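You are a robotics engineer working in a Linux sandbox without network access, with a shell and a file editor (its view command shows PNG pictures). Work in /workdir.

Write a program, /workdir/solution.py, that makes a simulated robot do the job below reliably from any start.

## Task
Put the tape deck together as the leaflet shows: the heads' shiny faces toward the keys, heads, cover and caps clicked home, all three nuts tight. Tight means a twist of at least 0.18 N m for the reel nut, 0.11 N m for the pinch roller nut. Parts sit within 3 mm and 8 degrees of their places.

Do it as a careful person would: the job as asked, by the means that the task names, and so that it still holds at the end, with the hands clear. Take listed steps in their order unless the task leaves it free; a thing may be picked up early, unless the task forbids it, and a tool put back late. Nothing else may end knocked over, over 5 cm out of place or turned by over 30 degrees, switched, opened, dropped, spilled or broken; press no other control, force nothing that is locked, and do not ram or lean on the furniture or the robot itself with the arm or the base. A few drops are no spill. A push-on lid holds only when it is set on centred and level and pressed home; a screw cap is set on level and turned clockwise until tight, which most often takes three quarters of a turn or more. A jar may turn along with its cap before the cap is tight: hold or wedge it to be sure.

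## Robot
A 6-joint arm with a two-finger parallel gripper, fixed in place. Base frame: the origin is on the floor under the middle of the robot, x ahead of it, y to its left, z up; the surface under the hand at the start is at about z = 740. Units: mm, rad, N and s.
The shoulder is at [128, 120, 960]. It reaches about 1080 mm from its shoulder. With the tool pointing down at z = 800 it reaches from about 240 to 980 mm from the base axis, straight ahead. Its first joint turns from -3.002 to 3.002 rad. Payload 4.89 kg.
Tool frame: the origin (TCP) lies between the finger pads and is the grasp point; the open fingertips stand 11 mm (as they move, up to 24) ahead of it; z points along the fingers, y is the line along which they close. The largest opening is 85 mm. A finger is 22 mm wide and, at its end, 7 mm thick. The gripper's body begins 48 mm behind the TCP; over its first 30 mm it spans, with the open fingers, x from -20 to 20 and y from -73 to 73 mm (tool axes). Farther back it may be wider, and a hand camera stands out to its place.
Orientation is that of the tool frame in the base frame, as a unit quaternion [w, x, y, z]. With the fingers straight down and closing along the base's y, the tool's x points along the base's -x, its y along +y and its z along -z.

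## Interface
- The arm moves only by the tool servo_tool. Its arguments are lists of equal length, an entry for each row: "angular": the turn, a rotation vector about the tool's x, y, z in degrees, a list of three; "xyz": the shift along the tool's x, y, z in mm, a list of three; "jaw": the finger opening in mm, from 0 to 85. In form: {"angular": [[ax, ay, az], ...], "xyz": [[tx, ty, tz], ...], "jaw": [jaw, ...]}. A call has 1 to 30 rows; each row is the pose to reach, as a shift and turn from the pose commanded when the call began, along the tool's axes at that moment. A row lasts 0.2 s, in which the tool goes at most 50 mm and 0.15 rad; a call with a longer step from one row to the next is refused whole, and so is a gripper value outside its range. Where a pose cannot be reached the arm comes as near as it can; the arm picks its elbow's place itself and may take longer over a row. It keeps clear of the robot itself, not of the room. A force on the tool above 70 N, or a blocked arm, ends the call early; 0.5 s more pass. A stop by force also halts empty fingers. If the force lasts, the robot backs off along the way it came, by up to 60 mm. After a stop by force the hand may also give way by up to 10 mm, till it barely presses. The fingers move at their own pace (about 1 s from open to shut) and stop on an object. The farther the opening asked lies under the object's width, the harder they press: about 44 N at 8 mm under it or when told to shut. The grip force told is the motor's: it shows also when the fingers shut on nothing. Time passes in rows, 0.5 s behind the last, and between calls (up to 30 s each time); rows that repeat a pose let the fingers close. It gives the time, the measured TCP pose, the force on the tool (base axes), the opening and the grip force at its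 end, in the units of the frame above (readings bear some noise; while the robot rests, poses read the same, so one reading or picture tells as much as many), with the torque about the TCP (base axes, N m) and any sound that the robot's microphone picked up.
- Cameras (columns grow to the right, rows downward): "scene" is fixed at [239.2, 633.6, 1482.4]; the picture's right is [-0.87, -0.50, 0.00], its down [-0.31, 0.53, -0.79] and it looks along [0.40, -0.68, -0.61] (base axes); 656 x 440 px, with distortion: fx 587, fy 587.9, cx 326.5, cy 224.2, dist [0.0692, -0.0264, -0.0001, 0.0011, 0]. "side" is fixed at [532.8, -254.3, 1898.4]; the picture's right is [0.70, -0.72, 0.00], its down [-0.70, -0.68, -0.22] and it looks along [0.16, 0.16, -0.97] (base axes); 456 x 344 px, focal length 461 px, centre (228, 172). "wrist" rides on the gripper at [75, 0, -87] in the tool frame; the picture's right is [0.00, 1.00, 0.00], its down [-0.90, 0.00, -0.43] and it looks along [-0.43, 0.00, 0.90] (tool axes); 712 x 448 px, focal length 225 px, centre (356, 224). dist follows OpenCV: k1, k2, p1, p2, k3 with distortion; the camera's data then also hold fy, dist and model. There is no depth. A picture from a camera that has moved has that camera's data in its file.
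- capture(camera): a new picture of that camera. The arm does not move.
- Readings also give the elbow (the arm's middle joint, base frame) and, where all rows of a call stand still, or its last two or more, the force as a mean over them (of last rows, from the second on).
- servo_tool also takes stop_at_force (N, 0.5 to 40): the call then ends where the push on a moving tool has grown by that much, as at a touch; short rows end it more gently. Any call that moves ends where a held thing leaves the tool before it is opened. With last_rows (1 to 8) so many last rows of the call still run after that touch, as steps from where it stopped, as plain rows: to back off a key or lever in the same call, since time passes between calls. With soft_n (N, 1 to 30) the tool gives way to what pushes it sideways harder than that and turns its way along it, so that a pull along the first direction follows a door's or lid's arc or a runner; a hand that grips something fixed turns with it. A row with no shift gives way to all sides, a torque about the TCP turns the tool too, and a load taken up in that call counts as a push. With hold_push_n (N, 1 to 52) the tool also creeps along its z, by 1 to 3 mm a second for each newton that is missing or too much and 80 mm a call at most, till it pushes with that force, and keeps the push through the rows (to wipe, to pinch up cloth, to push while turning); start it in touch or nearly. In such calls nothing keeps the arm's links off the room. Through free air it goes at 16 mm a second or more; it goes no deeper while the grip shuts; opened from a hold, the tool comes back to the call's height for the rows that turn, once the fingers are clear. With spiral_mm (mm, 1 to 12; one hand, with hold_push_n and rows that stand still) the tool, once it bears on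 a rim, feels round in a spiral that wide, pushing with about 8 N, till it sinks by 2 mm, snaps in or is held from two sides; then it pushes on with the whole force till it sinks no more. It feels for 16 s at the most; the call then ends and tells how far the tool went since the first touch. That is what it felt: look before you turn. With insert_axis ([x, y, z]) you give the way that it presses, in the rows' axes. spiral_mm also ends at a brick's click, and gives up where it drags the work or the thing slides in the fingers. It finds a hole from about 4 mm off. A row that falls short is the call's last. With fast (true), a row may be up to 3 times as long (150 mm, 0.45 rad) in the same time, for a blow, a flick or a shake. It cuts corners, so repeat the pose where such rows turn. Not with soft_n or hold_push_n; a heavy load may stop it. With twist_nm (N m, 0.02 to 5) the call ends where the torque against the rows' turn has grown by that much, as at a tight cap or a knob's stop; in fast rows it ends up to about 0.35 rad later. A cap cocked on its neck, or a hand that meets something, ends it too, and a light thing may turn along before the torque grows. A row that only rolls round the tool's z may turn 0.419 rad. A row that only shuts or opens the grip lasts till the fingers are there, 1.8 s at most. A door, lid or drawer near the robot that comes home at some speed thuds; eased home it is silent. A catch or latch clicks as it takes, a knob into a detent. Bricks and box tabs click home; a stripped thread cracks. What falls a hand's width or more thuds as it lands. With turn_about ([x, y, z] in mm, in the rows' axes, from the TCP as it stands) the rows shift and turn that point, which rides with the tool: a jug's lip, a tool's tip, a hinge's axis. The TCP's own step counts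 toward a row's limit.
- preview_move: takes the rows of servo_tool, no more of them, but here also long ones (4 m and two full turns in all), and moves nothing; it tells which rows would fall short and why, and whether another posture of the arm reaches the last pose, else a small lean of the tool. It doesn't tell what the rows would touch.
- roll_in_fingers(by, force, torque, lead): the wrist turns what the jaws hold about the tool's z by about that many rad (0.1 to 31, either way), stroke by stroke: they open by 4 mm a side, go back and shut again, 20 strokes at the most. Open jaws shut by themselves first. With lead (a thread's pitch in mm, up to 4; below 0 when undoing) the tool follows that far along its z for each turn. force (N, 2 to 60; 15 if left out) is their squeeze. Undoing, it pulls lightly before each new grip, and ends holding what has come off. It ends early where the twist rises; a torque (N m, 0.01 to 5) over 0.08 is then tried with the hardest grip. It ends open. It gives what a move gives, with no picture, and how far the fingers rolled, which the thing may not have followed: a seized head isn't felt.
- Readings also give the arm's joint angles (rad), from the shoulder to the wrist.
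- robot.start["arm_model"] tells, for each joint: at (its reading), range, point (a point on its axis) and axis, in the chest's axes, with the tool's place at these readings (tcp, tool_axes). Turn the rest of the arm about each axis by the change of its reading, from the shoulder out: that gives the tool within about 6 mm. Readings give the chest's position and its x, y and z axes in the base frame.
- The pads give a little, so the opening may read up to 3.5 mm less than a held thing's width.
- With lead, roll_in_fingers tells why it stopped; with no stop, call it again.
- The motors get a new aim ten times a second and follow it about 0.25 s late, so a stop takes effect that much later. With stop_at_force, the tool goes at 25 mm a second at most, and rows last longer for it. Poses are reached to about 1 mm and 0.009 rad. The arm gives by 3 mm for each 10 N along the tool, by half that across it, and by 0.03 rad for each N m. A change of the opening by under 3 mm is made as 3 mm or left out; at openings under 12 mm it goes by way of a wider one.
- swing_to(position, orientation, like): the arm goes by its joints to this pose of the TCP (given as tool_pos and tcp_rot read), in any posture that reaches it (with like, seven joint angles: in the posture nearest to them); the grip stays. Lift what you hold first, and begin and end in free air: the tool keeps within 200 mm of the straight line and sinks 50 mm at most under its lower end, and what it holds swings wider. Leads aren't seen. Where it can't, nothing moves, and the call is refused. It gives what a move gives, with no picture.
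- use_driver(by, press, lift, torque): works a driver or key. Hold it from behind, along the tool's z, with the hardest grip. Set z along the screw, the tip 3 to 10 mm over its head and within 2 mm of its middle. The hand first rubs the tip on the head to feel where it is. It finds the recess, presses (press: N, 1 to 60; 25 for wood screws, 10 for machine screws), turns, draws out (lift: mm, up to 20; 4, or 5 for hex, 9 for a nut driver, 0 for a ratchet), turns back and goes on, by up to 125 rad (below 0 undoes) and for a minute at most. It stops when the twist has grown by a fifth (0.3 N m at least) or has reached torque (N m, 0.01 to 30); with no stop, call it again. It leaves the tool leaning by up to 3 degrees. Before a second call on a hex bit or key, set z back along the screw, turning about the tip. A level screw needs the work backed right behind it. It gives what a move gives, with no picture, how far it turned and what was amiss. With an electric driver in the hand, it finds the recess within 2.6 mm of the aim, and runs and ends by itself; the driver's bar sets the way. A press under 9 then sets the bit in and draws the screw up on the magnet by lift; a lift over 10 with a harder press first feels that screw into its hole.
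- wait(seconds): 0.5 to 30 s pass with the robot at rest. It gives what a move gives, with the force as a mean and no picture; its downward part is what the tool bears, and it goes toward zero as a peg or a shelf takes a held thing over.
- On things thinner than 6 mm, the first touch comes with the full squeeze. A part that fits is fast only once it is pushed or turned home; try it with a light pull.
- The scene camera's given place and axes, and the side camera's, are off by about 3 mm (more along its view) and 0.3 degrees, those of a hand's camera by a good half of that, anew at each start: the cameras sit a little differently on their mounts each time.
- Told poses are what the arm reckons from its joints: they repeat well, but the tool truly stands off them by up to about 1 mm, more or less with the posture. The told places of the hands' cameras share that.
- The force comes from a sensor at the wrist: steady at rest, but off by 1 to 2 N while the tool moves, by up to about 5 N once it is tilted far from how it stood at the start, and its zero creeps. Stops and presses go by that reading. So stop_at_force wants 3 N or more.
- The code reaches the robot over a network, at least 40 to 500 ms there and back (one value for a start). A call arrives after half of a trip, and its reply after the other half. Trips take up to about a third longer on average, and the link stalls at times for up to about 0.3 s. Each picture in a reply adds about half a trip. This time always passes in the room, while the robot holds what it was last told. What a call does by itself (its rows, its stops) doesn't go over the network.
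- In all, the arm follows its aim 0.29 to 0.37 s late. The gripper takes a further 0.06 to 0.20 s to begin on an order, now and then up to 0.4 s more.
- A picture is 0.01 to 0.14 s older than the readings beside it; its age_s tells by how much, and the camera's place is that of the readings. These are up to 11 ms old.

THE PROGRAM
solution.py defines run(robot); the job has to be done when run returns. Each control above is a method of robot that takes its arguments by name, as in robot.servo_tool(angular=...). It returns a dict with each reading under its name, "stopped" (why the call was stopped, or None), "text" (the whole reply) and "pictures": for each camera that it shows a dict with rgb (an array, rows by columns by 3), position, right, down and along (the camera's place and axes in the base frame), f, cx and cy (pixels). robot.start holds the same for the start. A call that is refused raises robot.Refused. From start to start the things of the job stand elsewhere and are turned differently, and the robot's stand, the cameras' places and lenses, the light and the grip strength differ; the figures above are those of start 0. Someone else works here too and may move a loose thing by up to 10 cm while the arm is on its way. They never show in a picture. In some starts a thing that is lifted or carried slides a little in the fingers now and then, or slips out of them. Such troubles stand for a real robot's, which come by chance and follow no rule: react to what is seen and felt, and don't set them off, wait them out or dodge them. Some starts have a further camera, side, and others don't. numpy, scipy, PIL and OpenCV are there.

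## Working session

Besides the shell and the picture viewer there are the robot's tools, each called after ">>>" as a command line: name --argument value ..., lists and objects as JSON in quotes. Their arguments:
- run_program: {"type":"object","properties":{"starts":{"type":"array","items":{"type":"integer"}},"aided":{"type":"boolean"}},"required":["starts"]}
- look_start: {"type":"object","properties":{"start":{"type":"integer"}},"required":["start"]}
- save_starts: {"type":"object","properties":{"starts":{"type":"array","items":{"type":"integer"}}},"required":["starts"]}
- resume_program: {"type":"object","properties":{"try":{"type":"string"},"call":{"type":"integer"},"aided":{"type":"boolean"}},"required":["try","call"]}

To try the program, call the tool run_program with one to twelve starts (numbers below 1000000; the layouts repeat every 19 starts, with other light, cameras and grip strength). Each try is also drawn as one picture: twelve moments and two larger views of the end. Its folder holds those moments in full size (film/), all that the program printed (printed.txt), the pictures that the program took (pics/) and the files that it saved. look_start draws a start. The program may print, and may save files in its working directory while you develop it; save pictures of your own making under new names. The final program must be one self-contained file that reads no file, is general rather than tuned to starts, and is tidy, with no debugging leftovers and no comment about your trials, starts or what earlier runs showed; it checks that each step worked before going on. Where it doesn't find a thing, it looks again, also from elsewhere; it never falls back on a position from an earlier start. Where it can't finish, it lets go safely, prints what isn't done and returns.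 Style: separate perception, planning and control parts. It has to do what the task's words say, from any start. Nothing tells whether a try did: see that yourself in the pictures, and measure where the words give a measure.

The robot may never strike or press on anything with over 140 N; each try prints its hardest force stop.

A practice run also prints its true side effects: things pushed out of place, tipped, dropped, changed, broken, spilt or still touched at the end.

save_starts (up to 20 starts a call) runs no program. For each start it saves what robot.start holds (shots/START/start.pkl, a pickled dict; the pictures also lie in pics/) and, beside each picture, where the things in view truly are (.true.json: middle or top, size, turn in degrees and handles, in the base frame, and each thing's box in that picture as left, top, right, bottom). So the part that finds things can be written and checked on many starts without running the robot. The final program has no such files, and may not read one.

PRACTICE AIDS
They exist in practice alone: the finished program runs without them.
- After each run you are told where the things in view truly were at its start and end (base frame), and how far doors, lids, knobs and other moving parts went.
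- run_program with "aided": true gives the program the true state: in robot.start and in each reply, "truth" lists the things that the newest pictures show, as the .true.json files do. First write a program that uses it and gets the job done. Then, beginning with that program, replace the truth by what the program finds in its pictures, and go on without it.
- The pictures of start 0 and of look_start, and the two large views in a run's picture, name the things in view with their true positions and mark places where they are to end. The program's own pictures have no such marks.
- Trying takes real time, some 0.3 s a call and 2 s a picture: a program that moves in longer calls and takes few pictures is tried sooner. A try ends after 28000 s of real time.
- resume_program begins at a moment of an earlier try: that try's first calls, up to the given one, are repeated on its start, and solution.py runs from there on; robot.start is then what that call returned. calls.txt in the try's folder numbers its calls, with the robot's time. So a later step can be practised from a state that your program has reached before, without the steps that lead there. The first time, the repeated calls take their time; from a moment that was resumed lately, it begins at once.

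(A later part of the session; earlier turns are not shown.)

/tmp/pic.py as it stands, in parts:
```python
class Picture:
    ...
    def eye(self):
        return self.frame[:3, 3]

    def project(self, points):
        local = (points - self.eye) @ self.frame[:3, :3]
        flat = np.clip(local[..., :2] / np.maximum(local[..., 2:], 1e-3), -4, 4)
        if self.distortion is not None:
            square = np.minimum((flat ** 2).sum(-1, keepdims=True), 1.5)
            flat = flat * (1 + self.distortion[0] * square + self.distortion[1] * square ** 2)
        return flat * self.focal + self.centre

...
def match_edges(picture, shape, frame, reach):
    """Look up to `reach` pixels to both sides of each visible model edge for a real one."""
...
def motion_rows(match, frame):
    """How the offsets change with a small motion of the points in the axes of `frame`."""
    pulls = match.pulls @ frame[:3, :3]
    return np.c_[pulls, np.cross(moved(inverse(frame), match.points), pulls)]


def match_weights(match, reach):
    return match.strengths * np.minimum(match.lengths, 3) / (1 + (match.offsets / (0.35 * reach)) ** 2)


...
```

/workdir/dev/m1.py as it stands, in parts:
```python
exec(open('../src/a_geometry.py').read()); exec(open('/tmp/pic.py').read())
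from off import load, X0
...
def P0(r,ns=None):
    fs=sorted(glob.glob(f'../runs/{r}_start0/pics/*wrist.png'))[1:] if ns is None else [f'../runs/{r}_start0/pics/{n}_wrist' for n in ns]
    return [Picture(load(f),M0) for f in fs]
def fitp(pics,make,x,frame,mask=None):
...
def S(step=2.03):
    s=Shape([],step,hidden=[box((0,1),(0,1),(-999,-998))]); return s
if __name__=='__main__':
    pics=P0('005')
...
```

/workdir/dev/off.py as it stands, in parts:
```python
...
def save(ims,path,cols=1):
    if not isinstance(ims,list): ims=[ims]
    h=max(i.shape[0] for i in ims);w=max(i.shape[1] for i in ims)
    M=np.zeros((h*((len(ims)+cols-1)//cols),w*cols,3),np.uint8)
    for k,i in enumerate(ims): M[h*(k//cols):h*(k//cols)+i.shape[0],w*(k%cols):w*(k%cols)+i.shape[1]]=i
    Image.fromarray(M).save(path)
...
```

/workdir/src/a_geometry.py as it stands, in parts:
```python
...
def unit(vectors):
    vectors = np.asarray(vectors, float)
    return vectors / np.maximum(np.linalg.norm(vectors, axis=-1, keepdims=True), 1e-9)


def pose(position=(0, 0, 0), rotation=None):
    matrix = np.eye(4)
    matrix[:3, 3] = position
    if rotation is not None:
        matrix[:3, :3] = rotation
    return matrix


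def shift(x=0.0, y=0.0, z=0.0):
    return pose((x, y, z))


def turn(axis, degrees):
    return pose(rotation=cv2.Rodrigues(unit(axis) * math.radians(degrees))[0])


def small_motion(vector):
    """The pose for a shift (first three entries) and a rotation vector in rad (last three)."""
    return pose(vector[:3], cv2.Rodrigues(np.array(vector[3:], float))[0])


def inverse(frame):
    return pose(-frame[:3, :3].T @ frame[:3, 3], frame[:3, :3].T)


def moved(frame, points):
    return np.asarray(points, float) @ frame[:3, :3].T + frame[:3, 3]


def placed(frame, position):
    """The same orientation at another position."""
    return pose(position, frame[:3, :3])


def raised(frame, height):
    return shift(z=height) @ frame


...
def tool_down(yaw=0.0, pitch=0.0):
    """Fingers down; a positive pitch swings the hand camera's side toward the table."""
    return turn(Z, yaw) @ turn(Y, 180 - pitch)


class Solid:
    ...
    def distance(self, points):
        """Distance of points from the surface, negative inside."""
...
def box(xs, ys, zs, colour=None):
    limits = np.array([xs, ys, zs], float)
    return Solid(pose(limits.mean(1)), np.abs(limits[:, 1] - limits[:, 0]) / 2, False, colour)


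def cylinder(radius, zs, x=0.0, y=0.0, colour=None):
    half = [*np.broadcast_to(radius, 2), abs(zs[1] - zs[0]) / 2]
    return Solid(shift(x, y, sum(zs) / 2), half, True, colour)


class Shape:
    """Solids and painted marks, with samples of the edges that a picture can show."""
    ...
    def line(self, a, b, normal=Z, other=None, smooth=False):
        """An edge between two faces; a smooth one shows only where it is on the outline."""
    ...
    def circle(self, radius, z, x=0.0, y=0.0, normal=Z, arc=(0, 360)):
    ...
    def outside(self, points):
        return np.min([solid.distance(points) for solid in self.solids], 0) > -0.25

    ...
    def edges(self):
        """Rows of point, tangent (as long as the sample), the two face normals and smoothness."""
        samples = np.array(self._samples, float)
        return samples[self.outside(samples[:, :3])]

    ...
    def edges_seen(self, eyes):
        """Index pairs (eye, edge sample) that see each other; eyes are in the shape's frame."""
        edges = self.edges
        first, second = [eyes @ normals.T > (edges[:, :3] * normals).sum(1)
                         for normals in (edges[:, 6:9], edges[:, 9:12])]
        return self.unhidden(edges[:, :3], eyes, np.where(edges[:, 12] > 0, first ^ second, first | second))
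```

View /tmp/a.png

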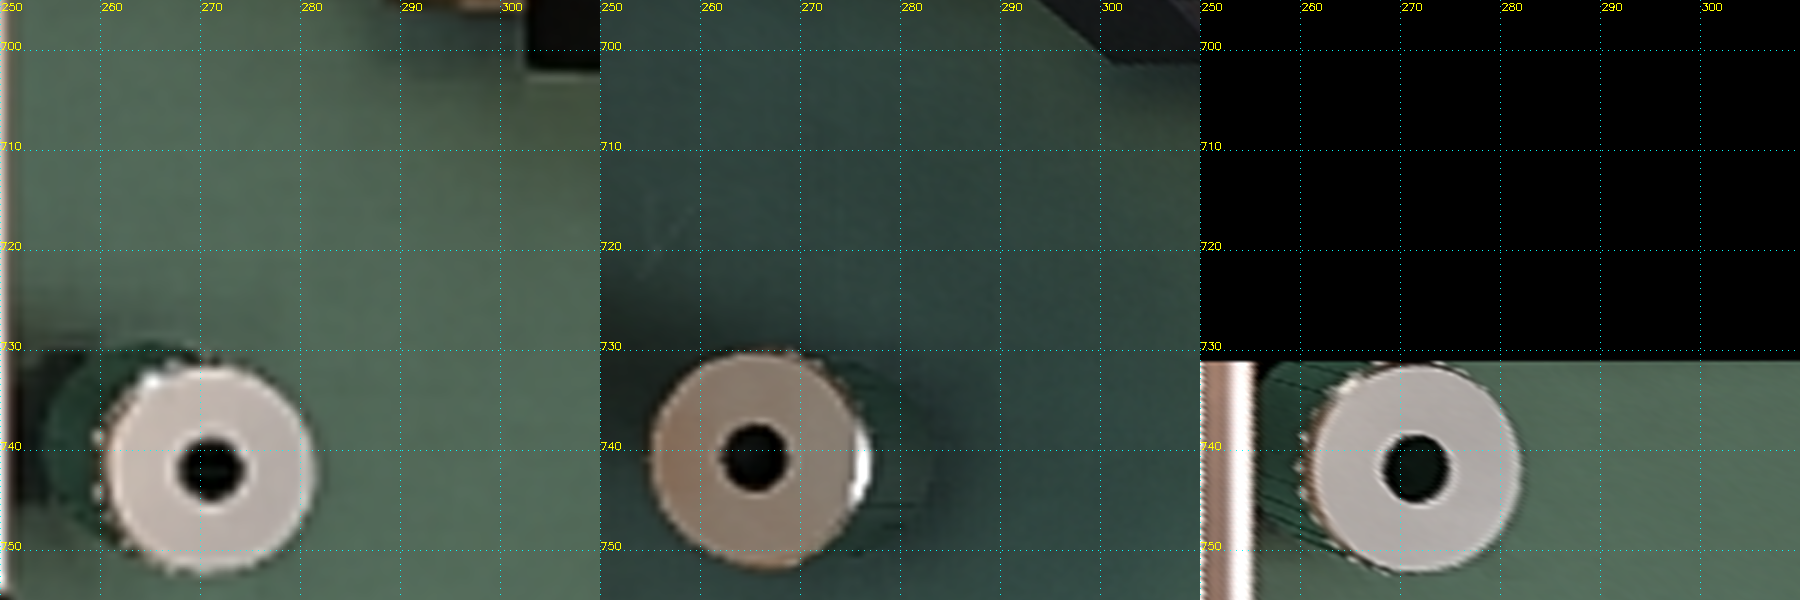

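```bash
cd /workdir/dev; cat > m3.py <<'E'
exec(open('m1.py').read().split("if __name__")[0])
from off import save
from PIL import Image
I=np.eye(4)
pics=P0('003',['011','033'])+P0('004',['036','041','026'])
print(fitp(pics,lambda x:S().circle(x[3],x[2],x[0],x[1]).circle(x[4],x[2],x[0],x[1]),(741.3,-268,763,10.3,3.2),I))
def head(x,T=None):
    back,joint,apex,hw,hh,pl,py,pr=x
    s=Shape([box((-hw,hw),(joint,back),(-hh,hh)),cylinder((hw,joint-apex),(-hh,hh),0,joint),cylinder(pr,(-hh-pl,-hh),-4.5,py),cylinder(pr,(-hh-pl,-hh),4.5,py)],1.53)
    return s
def overlay(p,sh,T,sc=8,w=32):
    c=p.project(T[:3,3]); x0,y0=int(c[0])-w,int(c[1])-w
    im=cv2.warpAffine(p.rgb,np.array([[sc,0,-x0*sc],[0,sc,-y0*sc]],float),(2*w*sc,2*w*sc),flags=cv2.INTER_CUBIC)
    e=sh.edges[sh.edges_seen(moved(inverse(T),[p.eye]))[1]]
    for q in (p.project(moved(T,e[:,:3]))-[x0,y0])*sc: cv2.circle(im,(int(q[0]),int(q[1])),1,(0,255,0),-1)
    return im
def fitT(pics,sh,T):
    for reach in (6,4,3,2,1.5,1.5):
        ms=[m for m in (match_edges(p,sh,T,reach) for p in pics) if m]
        A=np.concatenate([motion_rows(m,T) for m in ms]); b=np.concatenate([m.offsets for m in ms]); w=np.concatenate([match_weights(m,reach) for m in ms])
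        T=T@small_motion(np.linalg.solve(A.T@(A*w[:,None])+np.diag([1,1,1,100,100,100]),A.T@(w*b)))
    return T
if __name__=='__main__':
  pics=P0('003',['025','017','020','023'])
  sh=head((9,-4,-9,8,9,8,0,1.5)); ims=[]
  for c,az,side in (((593,175.5,748),169,-1),((588.5,135,748),146,1)):
    best=None
    for a in (az,az+180,-az,-az+180):
      for sd in (1,-1):
        T=pose(c)@turn(Z,a)@turn(Y,90)@turn(Z,0 if sd>0 else 180)
        T=fitT(pics,sh,T); sc=sum((m.strengths*m.lengths).sum() for m in (match_edges(p,sh,T,1) for p in pics))
        if best is None or sc>best[0]: best=(sc,T)
    T=best[1]; print(np.round(T,2)); ims+=[overlay(p,sh,T,7) for p in pics]
  save(ims,'/tmp/a.png',4)
E
python3 m3.py
```

```text
(array([ 740.85, -268.65,  762.55,   10.16,    3.14]), 0.29)
[[-1.0000e-02  4.1000e-01 -9.1000e-01  5.9386e+02]
 [-2.0000e-02  9.1000e-01  4.1000e-01  1.7613e+02]
 [ 1.0000e+00  2.0000e-02  0.0000e+00  7.4784e+02]
 [ 0.0000e+00  0.0000e+00  0.0000e+00  1.0000e+00]]
[[ 2.0000e-02 -7.3000e-01  6.9000e-01  5.8834e+02]
 [-4.0000e-02 -6.9000e-01 -7.2000e-01  1.3370e+02]
 [ 1.0000e+00 -2.0000e-02 -4.0000e-02  7.4822e+02]
 [ 0.0000e+00  0.0000e+00  0.0000e+00  1.0000e+00]]
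```

View /tmp/a.png

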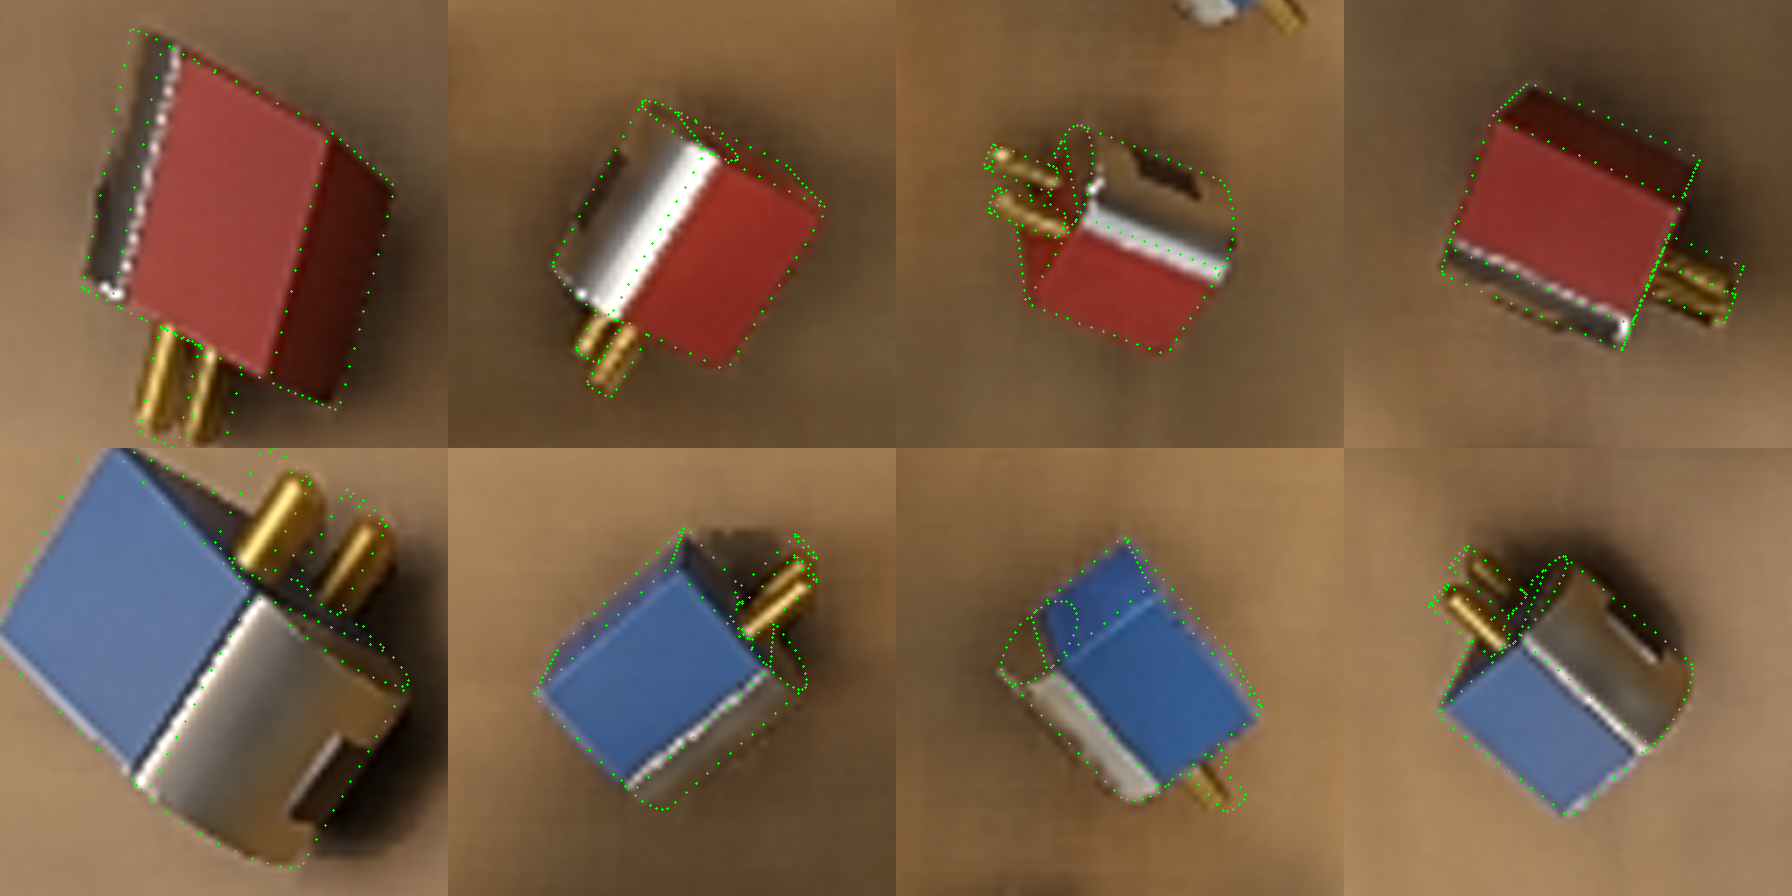

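```bash
cd /workdir/dev; python3 - <<'E'
s=open('../src/a_geometry.py').read()
s=s.replace("""        return np.min([solid.distance(points) for solid in self.solids], 0) > -0.25""","""        return np.min([solid.distance(points) for solid in self.solids], 0) > 0""")
s=s.replace("""        return samples[self.outside(samples[:, :3])]""","""        points, first, second = samples[:, :3], samples[:, 6:9], samples[:, 9:12]
        return samples[self.outside(points + 0.5 * first - 0.2 * second)
                       & self.outside(points + 0.5 * second - 0.2 * first)]""")
open('../src/a_geometry.py','w').write(s)
E
cat > m4.py <<'E'
exec(open('m3.py').read().split("if __name__")[0])
from scipy.spatial import cKDTree
def head(x):
    back,joint,apex,hw,hh,pl,py,pr,wx,wz=x
    s=Shape([box((-hw,hw),(joint,back),(-hh,hh)),cylinder((hw,joint-apex),(-hh,hh),0,joint),cylinder(pr,(-hh-pl,-hh),-4.5,py),cylinder(pr,(-hh-pl,-hh),4.5,py)],1.53)
    for sx in (-1,1):
        s.line((sx*hw,joint,-hh),(sx*hw,joint,hh),sx*X); s.line((-hw,joint,sx*hh),(hw,joint,sx*hh),sx*Z)
        s.line((sx*wx,apex,-wz),(sx*wx,apex,wz),-Y); s.line((-wx,apex,sx*wz),(wx,apex,sx*wz),-Y)
    return s
pics=P0('003',['025','017','020','023','014'])
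def mk(c,zc,xs): 
    z=unit(zc); x=unit(xs); return pose(c,np.stack([x,np.cross(z,x),z],1))
Ts=[mk((593.86,176.13,747.84),(-.91,.41,0),Z),mk((588.34,133.7,748.2),(.69,-.72,0),Z)]
x=np.array((9,-4,-9,8,9,8,-0.5,1.5,2.5,4.))
for it in range(8):
    sh=head(x); Ts=[fitT(pics,sh,T) for T in Ts]; A=[];b=[];w=[]
    ds=[]
    for k in range(len(x)):
        d=x.copy(); d[k]+=1e-4; ds.append((np.array(head(d)._samples)[:,:3]-np.array(sh._samples)[:,:3])/1e-4)
    for j,T in enumerate(Ts):
        for p in pics:
            m=match_edges(p,sh,T,2)
            idx=cKDTree(moved(T,np.array(sh._samples)[:,:3])).query(m.points)[1]
            J=np.array([((d[idx]@T[:3,:3].T)*m.pulls).sum(1) for d in ds]).T; R=np.zeros((len(J),12)); R[:,6*j:6*j+6]=motion_rows(m,T)
            A.append(np.c_[J,R]); b.append(m.offsets); w.append(match_weights(m,2))
    A=np.concatenate(A);b=np.concatenate(b);w=np.concatenate(w)
    reg=np.ones(22); reg[0]=1e6
    x+=np.linalg.solve(A.T@(A*w[:,None])+np.diag(reg),A.T@(w*b))[:10]
print(np.round(x,2)); np.set_printoptions(suppress=True,precision=3)
for T in Ts: print(T)
save([overlay(p,sh,T,6) for T in Ts for p in pics[:4]],'/tmp/a.png',4)
E
python3 m4.py
```

```text
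Traceback (most recent call last):
  File "/workdir/dev/m4.py", line 1, in <module>
    exec(open('m3.py').read().split("if __name__")[0])
    ~~~~^^^^^^^^^^^^^^^^^^^^^^^^^^^^^^^^^^^^^^^^^^^^^^
  File "<string>", line 1
    exec(open('m1.py').read().split("
                                    ^
SyntaxError: unterminated string literal (detected at line 1)
```

```bash
cd /workdir/dev; sed -i "1s/.*/exec(open('m3.py').read().split('\\\\nif __name__')[0])/" m4.py; python3 m4.py
```

```text
(array([ 740.85, -268.65,  762.55,   10.16,    3.14]), 0.29)
[ 9.   -3.11 -8.54  8.06  8.91  8.02 -0.07  0.89  2.8   4.11]
[[ -0.005   0.446  -0.895 593.763]
 [  0.003   0.895   0.446 175.786]
 [  1.     -0.001  -0.006 748.183]
 [  0.      0.      0.      1.   ]]
[[ -0.013  -0.764   0.646 588.585]
 [ -0.04   -0.645  -0.763 133.831]
 [  0.999  -0.036  -0.022 747.764]
 [  0.      0.      0.      1.   ]]
```

```bash
cd /workdir; cat > dev/xl2.py <<'E'
np.set_printoptions(suppress=True, precision=2, linewidth=200)
SKIP=('time_s','tool_pos','tcp_rot','contact_force','ft_torque','finger_gap','gripper_force','text','pictures','elbow','chest position','chest axes','joint angles','truth','arm_model','stopped',"joints allow a turn about the tool's z of")
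def tip(w): return float(np.interp(w,[0,14,28,41,54,70,85],[23.8,24.4,23.7,22.3,20.2,16.5,11.1]))
class A:
    def __init__(s, robot):
        s.r=robot; s.take(robot.start); s.jaw=float(np.clip(s.last['finger_gap'],0,85))
    def take(s, rep):
        s.last=rep; q=rep['tcp_rot']; s.T=pose(rep['tool_pos'],Rotation.from_quat([*q[1:],q[0]]).as_matrix()); return rep
    def go(s, T, step=45, hold=0, **kw):
        while True:
            D=inverse(s.T)@T; d=D[:3,3]; w=Rotation.from_matrix(D[:3,:3]).as_rotvec()
            n=max(1,math.ceil(np.linalg.norm(d)/step),math.ceil(np.linalg.norm(w)/0.13))
            k=[(i+1)/n for i in range(min(n,30-hold))]; k+=[k[-1]]*hold
            rep=s.take(s.r.servo_tool(angular=[(np.degrees(w)*a).tolist() for a in k],xyz=[(d*a).tolist() for a in k],jaw=[s.jaw]*len(k),**kw))
            if rep['stopped'] or k[-1]==1: return rep
    def still(s,n=2,**kw):
        return s.take(s.r.servo_tool(angular=[[0,0,0]]*n,xyz=[[0,0,0]]*n,jaw=[s.jaw]*n,**kw))
    def grip(s,j): s.jaw=float(j); return s.still(1)
    def up(s,z): return s.go(placed(s.T,[*s.T[:2,3],z]))
    def cap(s,c='wrist'): return s.r.capture(camera=c)
    def show(s,tag='',ref=None):
        l=s.last
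        print(tag,'t',l['time_s'],'p' if ref is None else 'dp',s.T[:3,3]-(0 if ref is None else ref[:3,3]),'F',l['contact_force'],'T',l['ft_torque'],'gap',l['finger_gap'],'gf',l['gripper_force'],{k:v for k,v in l.items() if k not in SKIP and v and not k.startswith('stopped in')},(l['stopped'] or '')[:70])
    def pick(s,T,open_,close=0):
        s.jaw=float(open_); s.go(placed(T,[*T[:2,3],900])); s.go(T@shift(z=-30)); s.go(T,step=10,stop_at_force=8); s.show('at',T); s.grip(close); s.show('grip',T); s.up(900); s.show('up')
    def hover(s,T,h):
        s.go(placed(T,[*T[:2,3],900])); s.go(raised(T,h+3)); s.go(raised(T,h)); s.show('hover',T)
DK=pose([786,-70.5,749])@turn(Z,-90)
def top(x,y,ztip,w,yaw=0): return pose([x,y,ztip+tip(w)])@tool_down(yaw)
def dk(u,v,ztip,w,yaw=0): 
    p=moved(DK,[u,v,0]); return top(p[0],p[1],ztip,w,yaw)
E
cat > dev/e5.py <<'E'
def run(robot):
    a=A(robot)
    z=unit([-0.895,0.446,0]); H=pose([593.76,175.79,748],np.stack([Z,np.cross(z,Z),z],1))
    al=math.radians(50); tz=-np.array([math.sin(al),0,math.cos(al)]); tx=np.array([-math.cos(al),0,math.sin(al)])
    G=pose([0.3,0,0.3],np.stack([tx,np.cross(tz,tx),tz],1))@shift(z=-tip(18))
    a.pick(H@G,30); a.cap()
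    T=DK@shift(-20,-53,78)@G
    a.hover(T,11); a.cap(); a.cap('scene')
    a.go(raised(T,-2),step=1.5,stop_at_force=5); a.show('down',T); a.cap()
    ax=(a.T[:3,:3].T@-Z).tolist()
    a.still(10,hold_push_n=15,insert_axis=ax,spiral_mm=2); a.show('spiral',T); print(a.last['text']); a.cap()
    a.still(10,hold_push_n=30,insert_axis=ax); a.show('push',T)
    a.grip(30); a.show('open',T); a.go(a.T@shift(z=-40)); a.cap(); a.up(900)
    # cover
    a.pick(top(686,-360.5,770,32,90),50); a.cap()
    T=dk(-20,-53,818+11,32,90)
    a.hover(T,22); a.cap()
    a.go(raised(T,-2),step=2,stop_at_force=5); a.show('down',T); a.cap()
    a.still(10,hold_push_n=30,spiral_mm=2); a.show('spiral',T)
    a.still(10,hold_push_n=40); a.show('push',T)
    a.grip(45); a.up(900); a.cap()
    # sleeve
    a.pick(top(651.07,255.63,759,14,90),28); a.cap()
    T=dk(66,-46,811+10,14,90)
    a.hover(T,25); a.cap()
    a.go(raised(T,-2),step=2,stop_at_force=5); a.show('down',T)
    a.still(10,hold_push_n=10,spiral_mm=2); a.show('spiral',T)
    a.grip(22); a.up(900)
    # pinch roller, set 2.5 mm off on purpose
    a.pick(top(599.46,-109.46,743,28,0),42); a.cap()
    T=dk(74,-72,811+3,28,20)
    a.hover(shift(2.5,0,0)@T,27); a.cap()
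    a.go(raised(shift(2.5,0,0)@T,-2),step=2,stop_at_force=5); a.show('down',T)
    a.still(10,hold_push_n=10,spiral_mm=4); a.show('spiral',T)
    a.grip(34); a.up(900); a.cap()
    # pinch nut
    a.pick(top(740.85,-268.65,753,21,0),35); a.cap()
    T=dk(74,-72,824+4,21,20)
    a.hover(T,14); a.cap()
    a.go(raised(T,-2),step=1.5,stop_at_force=5); a.show('down',T)
    a.still(10,hold_push_n=8,spiral_mm=2); a.show('spiral',T); a.cap()
    for k in range(3):
        a.take(robot.roll_in_fingers(by=20,force=20,torque=0.16,lead=1.5)); a.show('roll',T); print(a.last['text'])
    a.jaw=a.last['finger_gap']; a.cap(); a.up(900); a.cap()
E
cat src/a_geometry.py dev/xl2.py dev/e5.py > solution.py
```

```text
(no output)
```

>>> run_program --starts '[0]' --aided true

```text
start 0: the program ran to its end; ended at 319 s after 85 calls; force stops 0; side effects: none; picture: runs/007_start0/film.png
truly, at the start (base frame, mm): reel platter middle [817.0, 152.0, 754.0], turned -90.0 degrees; supply reel middle [913.0, 252.0, 755.0], turned -90.0 degrees; guide roller middle [565.0, -15.0, 747.0], turned -17.0 degrees; reel platter middle [535.0, -144.0, 745.0], turned 98.0 degrees; take-up reel middle [913.0, -392.0, 755.0], turned -90.0 degrees; guide roller middle [646.0, -452.0, 756.0], turned -128.0 degrees; capstan sleeve middle [650.0, 256.0, 759.0], turned -61.0 degrees; pinch roller middle [598.0, -109.0, 746.0], turned 12.0 degrees; reel nut middle [803.0, 275.0, 757.0], turned -90.0 degrees; roller cap middle [719.0, 124.0, 755.0], turned -111.0 degrees; reel nut middle [594.0, -369.0, 748.0], turned -121.0 degrees; roller cap middle [551.0, -231.0, 746.0], turned 138.0 degrees; erase head middle [631.0, 107.0, 751.0], turned 180.0 degrees; record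 head middle [596.0, 175.0, 748.0], turned -101.0 degrees; playback head middle [585.0, 137.0, 748.0], turned 56.0 degrees; head cover middle [685.0, -360.0, 767.0], turned -90.0 degrees
truly, at the end (base frame, mm): reel platter middle [817.0, 152.0, 754.0], turned -90.0 degrees; supply reel middle [913.0, 252.0, 755.0], turned -90.0 degrees; guide roller middle [565.0, -15.0, 747.0], turned -17.0 degrees; reel platter middle [535.0, -144.0, 745.0], turned 98.0 degrees; take-up reel middle [913.0, -392.0, 755.0], turned -90.0 degrees; guide roller middle [646.0, -452.0, 756.0], turned -128.0 degrees; capstan sleeve middle [739.0, -136.0, 820.0], turned -61.0 degrees; pinch roller middle [713.0, -144.0, 816.0], turned 32.0 degrees; reel nut middle [803.0, 275.0, 757.0], turned -90.0 degrees; roller cap middle [719.0, 124.0, 755.0], turned -111.0 degrees; reel nut middle [594.0, -369.0, 748.0], turned -121.0 degrees; roller cap middle [551.0, -231.0, 746.0], turned 138.0 degrees; erase head middle [631.0, 107.0, 751.0], turned 180.0 degrees; record head middle [567.0, 245.0, 748.0], turned -103.0 degrees; playback head middle [585.0, 137.0, 748.0], turned 56.0 degrees; head cover middle [732.0, -50.0, 826.0], turned -90.0 degrees
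7 {} 
hover t 136.4 dp [ 0.   -0.3  14.15] F [-0.5, 0.0, 0.6] T [0.1, -0.13, -0.01] gap 20.8 gf 43.4 {} 
down t 138.3 dp [ 0.1   0.5  10.45] F [0.6, -0.4, 0.5] T [0.15, -0.01, 0.0] gap 20.8 gf 44.0 {} stopped in row 5: the force on the tool changed by as much as was aske
spiral t 143.9 dp [ 0.5   0.6  10.35] F [-1.1, -1.1, 0.2] T [0.07, -0.09, 0.02] gap 20.8 gf 44.0 {'mean force': [0.16, 1.67, 7.61], 'the tool went since the first touch': [0.4, 0.2, -0.1]} stopped in row 10: it sank and bears again, or is held from two sides;
roll t 209.4 dp [0.   0.   8.75] F [-0.2, -0.7, -0.6] T [0.09, -0.03, -0.03] gap 31.5 gf 0.1 {'mean force': [-0.1, -0.47, -0.43], 'fingers rolled': 19.199, 'strokes': 7} 
time_s: 209.4
tool_pos: [714.0, -144.5, 860.8]
tcp_rot: [-0.002, 1.0, 0.005, -0.004]
contact_force: [-0.2, -0.7, -0.6]
mean force: [-0.1, -0.47, -0.43]
ft_torque: [0.09, -0.03, -0.03]
finger_gap: 31.5
gripper_force: 0.1
joint angles: [-0.419, 0.571, 0.0, 1.576, 2.138, 1.571, 2.712]
elbow: [273.0, -86.9, 1317.8]
chest position: [-0.2, -0.0, 959.9]
chest axes: [[1.0, 0.0, 0.0], [0.0, 1.0, 0.0], [0.0, 0.0, 1.0]]
fingers rolled: 19.199
strokes: 7
roll t 275.2 dp [-0.5   0.2   6.55] F [-0.1, -0.2, 0.0] T [0.04, -0.03, -0.03] gap 31.5 gf 0.2 {'mean force': [0.06, -0.36, -0.12], 'fingers rolled': 12.566, 'strokes': 5} 
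time_s: 275.2
tool_pos: [713.5, -144.3, 858.6]
tcp_rot: [-0.002, 1.0, 0.002, 0.003]
contact_force: [-0.1, -0.2, 0.0]
mean force: [0.06, -0.36, -0.12]
ft_torque: [0.04, -0.03, -0.03]
finger_gap: 31.5
gripper_force: 0.2
joint angles: [-0.421, 0.567, 0.0, 1.593, 2.164, 1.566, 2.716]
elbow: [272.0, -87.0, 1317.8]
chest position: [-0.2, -0.0, 959.9]
chest axes: [[1.0, 0.0, 0.0], [0.0, 1.0, 0.0], [0.0, 0.0, 1.0]]
fingers rolled: 12.566
strokes: 5
roll t 317.2 dp [-0.9   0.4   5.75] F [-0.6, 0.2, -0.5] T [-0.03, -0.12, -0.01] gap 31.5 gf 0.2 {'mean force': [-0.7, -0.01, -0.43], 'fingers rolled': 5.445, 'strokes': 4} the twist at the wrist rose to the torque asked for
time_s: 317.2
tool_pos: [713.1, -144.1, 857.8]
tcp_rot: [-0.001, 0.772, 0.635, 0.006]
contact_force: [-0.6, 0.2, -0.5]
mean force: [-0.7, -0.01, -0.43]
ft_torque: [-0.03, -0.12, -0.01]
finger_gap: 31.5
gripper_force: 0.2
joint angles: [-0.422, 0.569, 0.0, 1.595, 2.166, 1.559, 1.342]
elbow: [271.0, -87.9, 1318.1]
chest position: [-0.2, -0.0, 959.9]
chest axes: [[1.0, 0.0, 0.0], [0.0, 1.0, 0.0], [0.0, 0.0, 1.0]]
fingers rolled: 5.445
strokes: 4
stopped: the twist at the wrist rose to the torque asked for
```

```bash
cd /workdir/runs; d=$(ls -d * | tail -1); grep -v -E '^(time_s|tool_pos|tcp_rot|contact_force|ft_torque|finger_gap|gripper_force|joint|elbow|chest)' $d/printed.txt | cut -c1-420; ls $d/pics/*png | xargs -n1 basename | tr '\n' ' '
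```

```text
at t 5.7 dp [-0.07  0.24  0.06] F [-0.2, -0.6, 0.5] T [0.08, 0.0, 0.07] gap 30.0 gf 0.0 {} 
grip t 7.1 dp [-0.17  0.24  0.06] F [-0.1, -0.9, 0.6] T [0.11, 0.01, 0.07] gap 0.0 gf 33.1 {'mean force': [-0.29, -0.81, 0.38]} 
up t 8.5 p [578.6 182.5 900.8] F [-0.3, -1.2, -0.5] T [0.09, -0.11, 0.08] gap 0.0 gf 33.0 {} 
hover t 14.5 dp [-0.8   0.14 11.04] F [1.3, -0.7, 0.1] T [0.05, 0.11, 0.17] gap 0.0 gf 33.8 {} 
down t 17.5 dp [ 0.4  -0.06 -1.86] F [0.6, -0.2, 0.8] T [0.02, 0.07, 0.15] gap 0.0 gf 33.2 {} 
spiral t 35.0 dp [-0.8  -0.06 -2.16] F [0.6, -3.8, 7.5] T [0.09, 0.12, 0.2] gap 0.0 gf 34.0 {'mean force': [0.35, -0.41, 7.83], 'the tool went since the first touch': [-1.1, 0.2, 0.0]} 
mean force: [0.35, -0.41, 7.83]
the tool went since the first touch: [-1.1, 0.2, 0.0]
push t 38.0 dp [-0.7  -0.16 -2.46] F [-1.5, -0.3, 28.7] T [0.4, 0.11, 0.17] gap 0.0 gf 34.3 {'mean force': [-1.63, -0.41, 27.27]} 
open t 40.2 dp [-0.8  -0.16 -2.36] F [0.2, -0.5, -0.3] T [0.06, 0.04, 0.13] gap 30.0 gf 0.3 {'mean force': [0.66, -0.39, 0.03]} 
at t 51.3 dp [-0.1   0.3   0.33] F [0.0, -0.5, 0.0] T [0.09, -0.01, 0.02] gap 50.0 gf 0.0 {} 
grip t 52.9 dp [-0.1   0.3   0.43] F [-0.2, -0.2, 0.3] T [-0.01, 0.04, 0.0] gap 32.0 gf 44.0 {'mean force': [-0.08, -0.42, 0.25]} 
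up t 54.2 p [ 686.5 -360.5  900.7] F [-0.1, -1.0, -1.0] T [0.16, -0.03, 0.01] gap 32.0 gf 43.9 {} 
hover t 58.6 dp [ 0.5   0.1  21.73] F [-0.1, -0.6, -0.7] T [0.09, -0.05, 0.0] gap 32.0 gf 44.1 {} 
down t 61.7 dp [0.   0.1  5.93] F [-0.1, -1.0, -0.2] T [0.1, -0.02, -0.03] gap 32.0 gf 43.8 {} stopped in row 11: the force on the tool changed by as much as was ask
spiral t 68.6 dp [-1.    0.2  -0.67] F [-1.1, 1.3, -0.1] T [-0.02, -0.04, -0.03] gap 32.0 gf 43.5 {'mean force': [-0.81, -0.26, 7.4], 'the tool went since the first touch': [-0.4, -0.1, -1.5], 'heard': 'snap'} stopped in row 10: it sank and bears again, or is held from two sides;
push t 71.3 dp [-0.9   0.1  -0.67] F [-11.6, 5.0, 39.2] T [0.06, 0.32, -0.03] gap 32.0 gf 43.3 {'mean force': [-10.39, 4.32, 33.23]} 
at t 80.5 dp [0.13 0.27 0.3 ] F [0.0, 0.0, 0.5] T [0.02, -0.01, 0.01] gap 28.0 gf 0.1 {} 
grip t 82.1 dp [ 0.73 -0.43  0.1 ] F [0.0, 0.3, 0.4] T [-0.05, -0.02, 0.01] gap 14.0 gf 43.9 {'mean force': [0.0, 0.03, 0.32]} 
up t 83.4 p [651.7 255.2 900. ] F [0.0, -0.1, -0.9] T [0.03, -0.02, -0.02] gap 14.0 gf 43.3 {} 
hover t 89.9 dp [-0.2 -0.7 25.3] F [0.3, 0.0, -0.7] T [-0.01, 0.03, 0.01] gap 14.0 gf 43.8 {} 
down t 93.8 dp [-0.4 -0.2  1. ] F [-0.5, -1.2, -0.6] T [0.06, 0.01, 0.0] gap 14.0 gf 43.9 {} stopped in row 14: the force on the tool changed by as much as was ask
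spiral t 99.2 dp [-1.4 -0.4 -0.6] F [1.2, -0.7, -0.1] T [0.08, -0.04, 0.0] gap 14.0 gf 44.2 {'mean force': [-0.95, -0.94, 6.88], 'the tool went since the first touch': [-0.9, -0.2, 0.0]} stopped in row 10: it sank and bears again, or is held from two sides;
at t 108.2 dp [ 0.24  0.66 -0.1 ] F [-0.1, -0.4, -0.3] T [0.07, -0.03, 0.0] gap 42.5 gf 0.0 {} 
grip t 109.5 dp [ 0.34  0.66 -0.3 ] F [-0.1, -0.4, 0.1] T [0.06, -0.03, 0.0] gap 27.5 gf 44.1 {'mean force': [-0.12, -0.5, -0.21]} 
up t 110.8 p [ 599.4 -108.7  900.3] F [0.4, 0.1, -1.6] T [-0.01, 0.03, -0.01] gap 27.5 gf 44.3 {} 
hover t 114.3 dp [-0.4 -0.1 26.6] F [0.0, -0.2, 0.4] T [0.04, -0.02, 0.0] gap 27.5 gf 43.7 {} 
down t 116.2 dp [ 3.3  0.4 23.4] F [0.6, -0.8, 0.3] T [0.12, 0.0, -0.01] gap 27.5 gf 44.1 {} stopped in row 5: the force on the tool changed by as much as was aske
spiral t 121.4 dp [ 0.7  1.  -1.2] F [-0.1, -0.7, 0.4] T [0.1, -0.06, 0.0] gap 27.5 gf 43.7 {'mean force': [0.06, 0.32, 5.62], 'the tool went since the first touch': [-2.4, 0.7, -24.4]} stopped in row 10: it sank and bears again, or is held from two sides;
at t 129.1 dp [ 0.65 -0.45  4.85] F [-0.5, -0.7, 0.4] T [0.12, -0.05, 0.01] gap 34.5 gf 0.1 {} stopped in row 4: the force on the tool changed by as much as was aske
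grip t 130.7 dp [0.25 0.25 5.15] F [0.2, -0.4, -0.2] T [0.07, 0.02, 0.03] gap 20.8 gf 43.4 {'mean force': [-0.06, -0.43, -0.16]} 
up t 132.1 p [ 740.8 -268.5  899.6] F [-0.4, 0.0, -0.9] T [-0.01, -0.08, -0.02] gap 20.8 gf 43.7 {} 
hover t 136.4 dp [ 0.   -0.3  14.15] F [-0.5, 0.0, 0.6] T [0.1, -0.13, -0.01] gap 20.8 gf 43.4 {} 
down t 138.3 dp [ 0.1   0.5  10.45] F [0.6, -0.4, 0.5] T [0.15, -0.01, 0.0] gap 20.8 gf 44.0 {} stopped in row 5: the force on the tool changed by as much as was aske
spiral t 143.9 dp [ 0.5   0.6  10.35] F [-1.1, -1.1, 0.2] T [0.07, -0.09, 0.02] gap 20.8 gf 44.0 {'mean force': [0.16, 1.67, 7.61], 'the tool went since the first touch': [0.4, 0.2, -0.1]} stopped in row 10: it sank and bears again, or is held from two sides;
roll t 209.4 dp [0.   0.   8.75] F [-0.2, -0.7, -0.6] T [0.09, -0.03, -0.03] gap 31.5 gf 0.1 {'mean force': [-0.1, -0.47, -0.43], 'fingers rolled': 19.199, 'strokes': 7} 
mean force: [-0.1, -0.47, -0.43]
fingers rolled: 19.199
strokes: 7
roll t 275.2 dp [-0.5   0.2   6.55] F [-0.1, -0.2, 0.0] T [0.04, -0.03, -0.03] gap 31.5 gf 0.2 {'mean force': [0.06, -0.36, -0.12], 'fingers rolled': 12.566, 'strokes': 5} 
mean force: [0.06, -0.36, -0.12]
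fingers rolled: 12.566
strokes: 5
roll t 317.2 dp [-0.9   0.4   5.75] F [-0.6, 0.2, -0.5] T [-0.03, -0.12, -0.01] gap 31.5 gf 0.2 {'mean force': [-0.7, -0.01, -0.43], 'fingers rolled': 5.445, 'strokes': 4} the twist at the wrist rose to the torque asked for
mean force: [-0.7, -0.01, -0.43]
fingers rolled: 5.445
strokes: 4
stopped: the twist at the wrist rose to the torque asked for
000_scene.png 000_side.png 000_wrist.png 007_wrist.png 012_wrist.png 013_scene.png 015_wrist.png 018_wrist.png 023_wrist.png 032_wrist.png 036_wrist.png 039_wrist.png 046_wrist.png 053_wrist.png 058_wrist.png 072_wrist.png 076_wrist.png 082_wrist.png 089_wrist.png 094_wrist.png 098_wrist.png 105_wrist.png 107_wrist.png 
```

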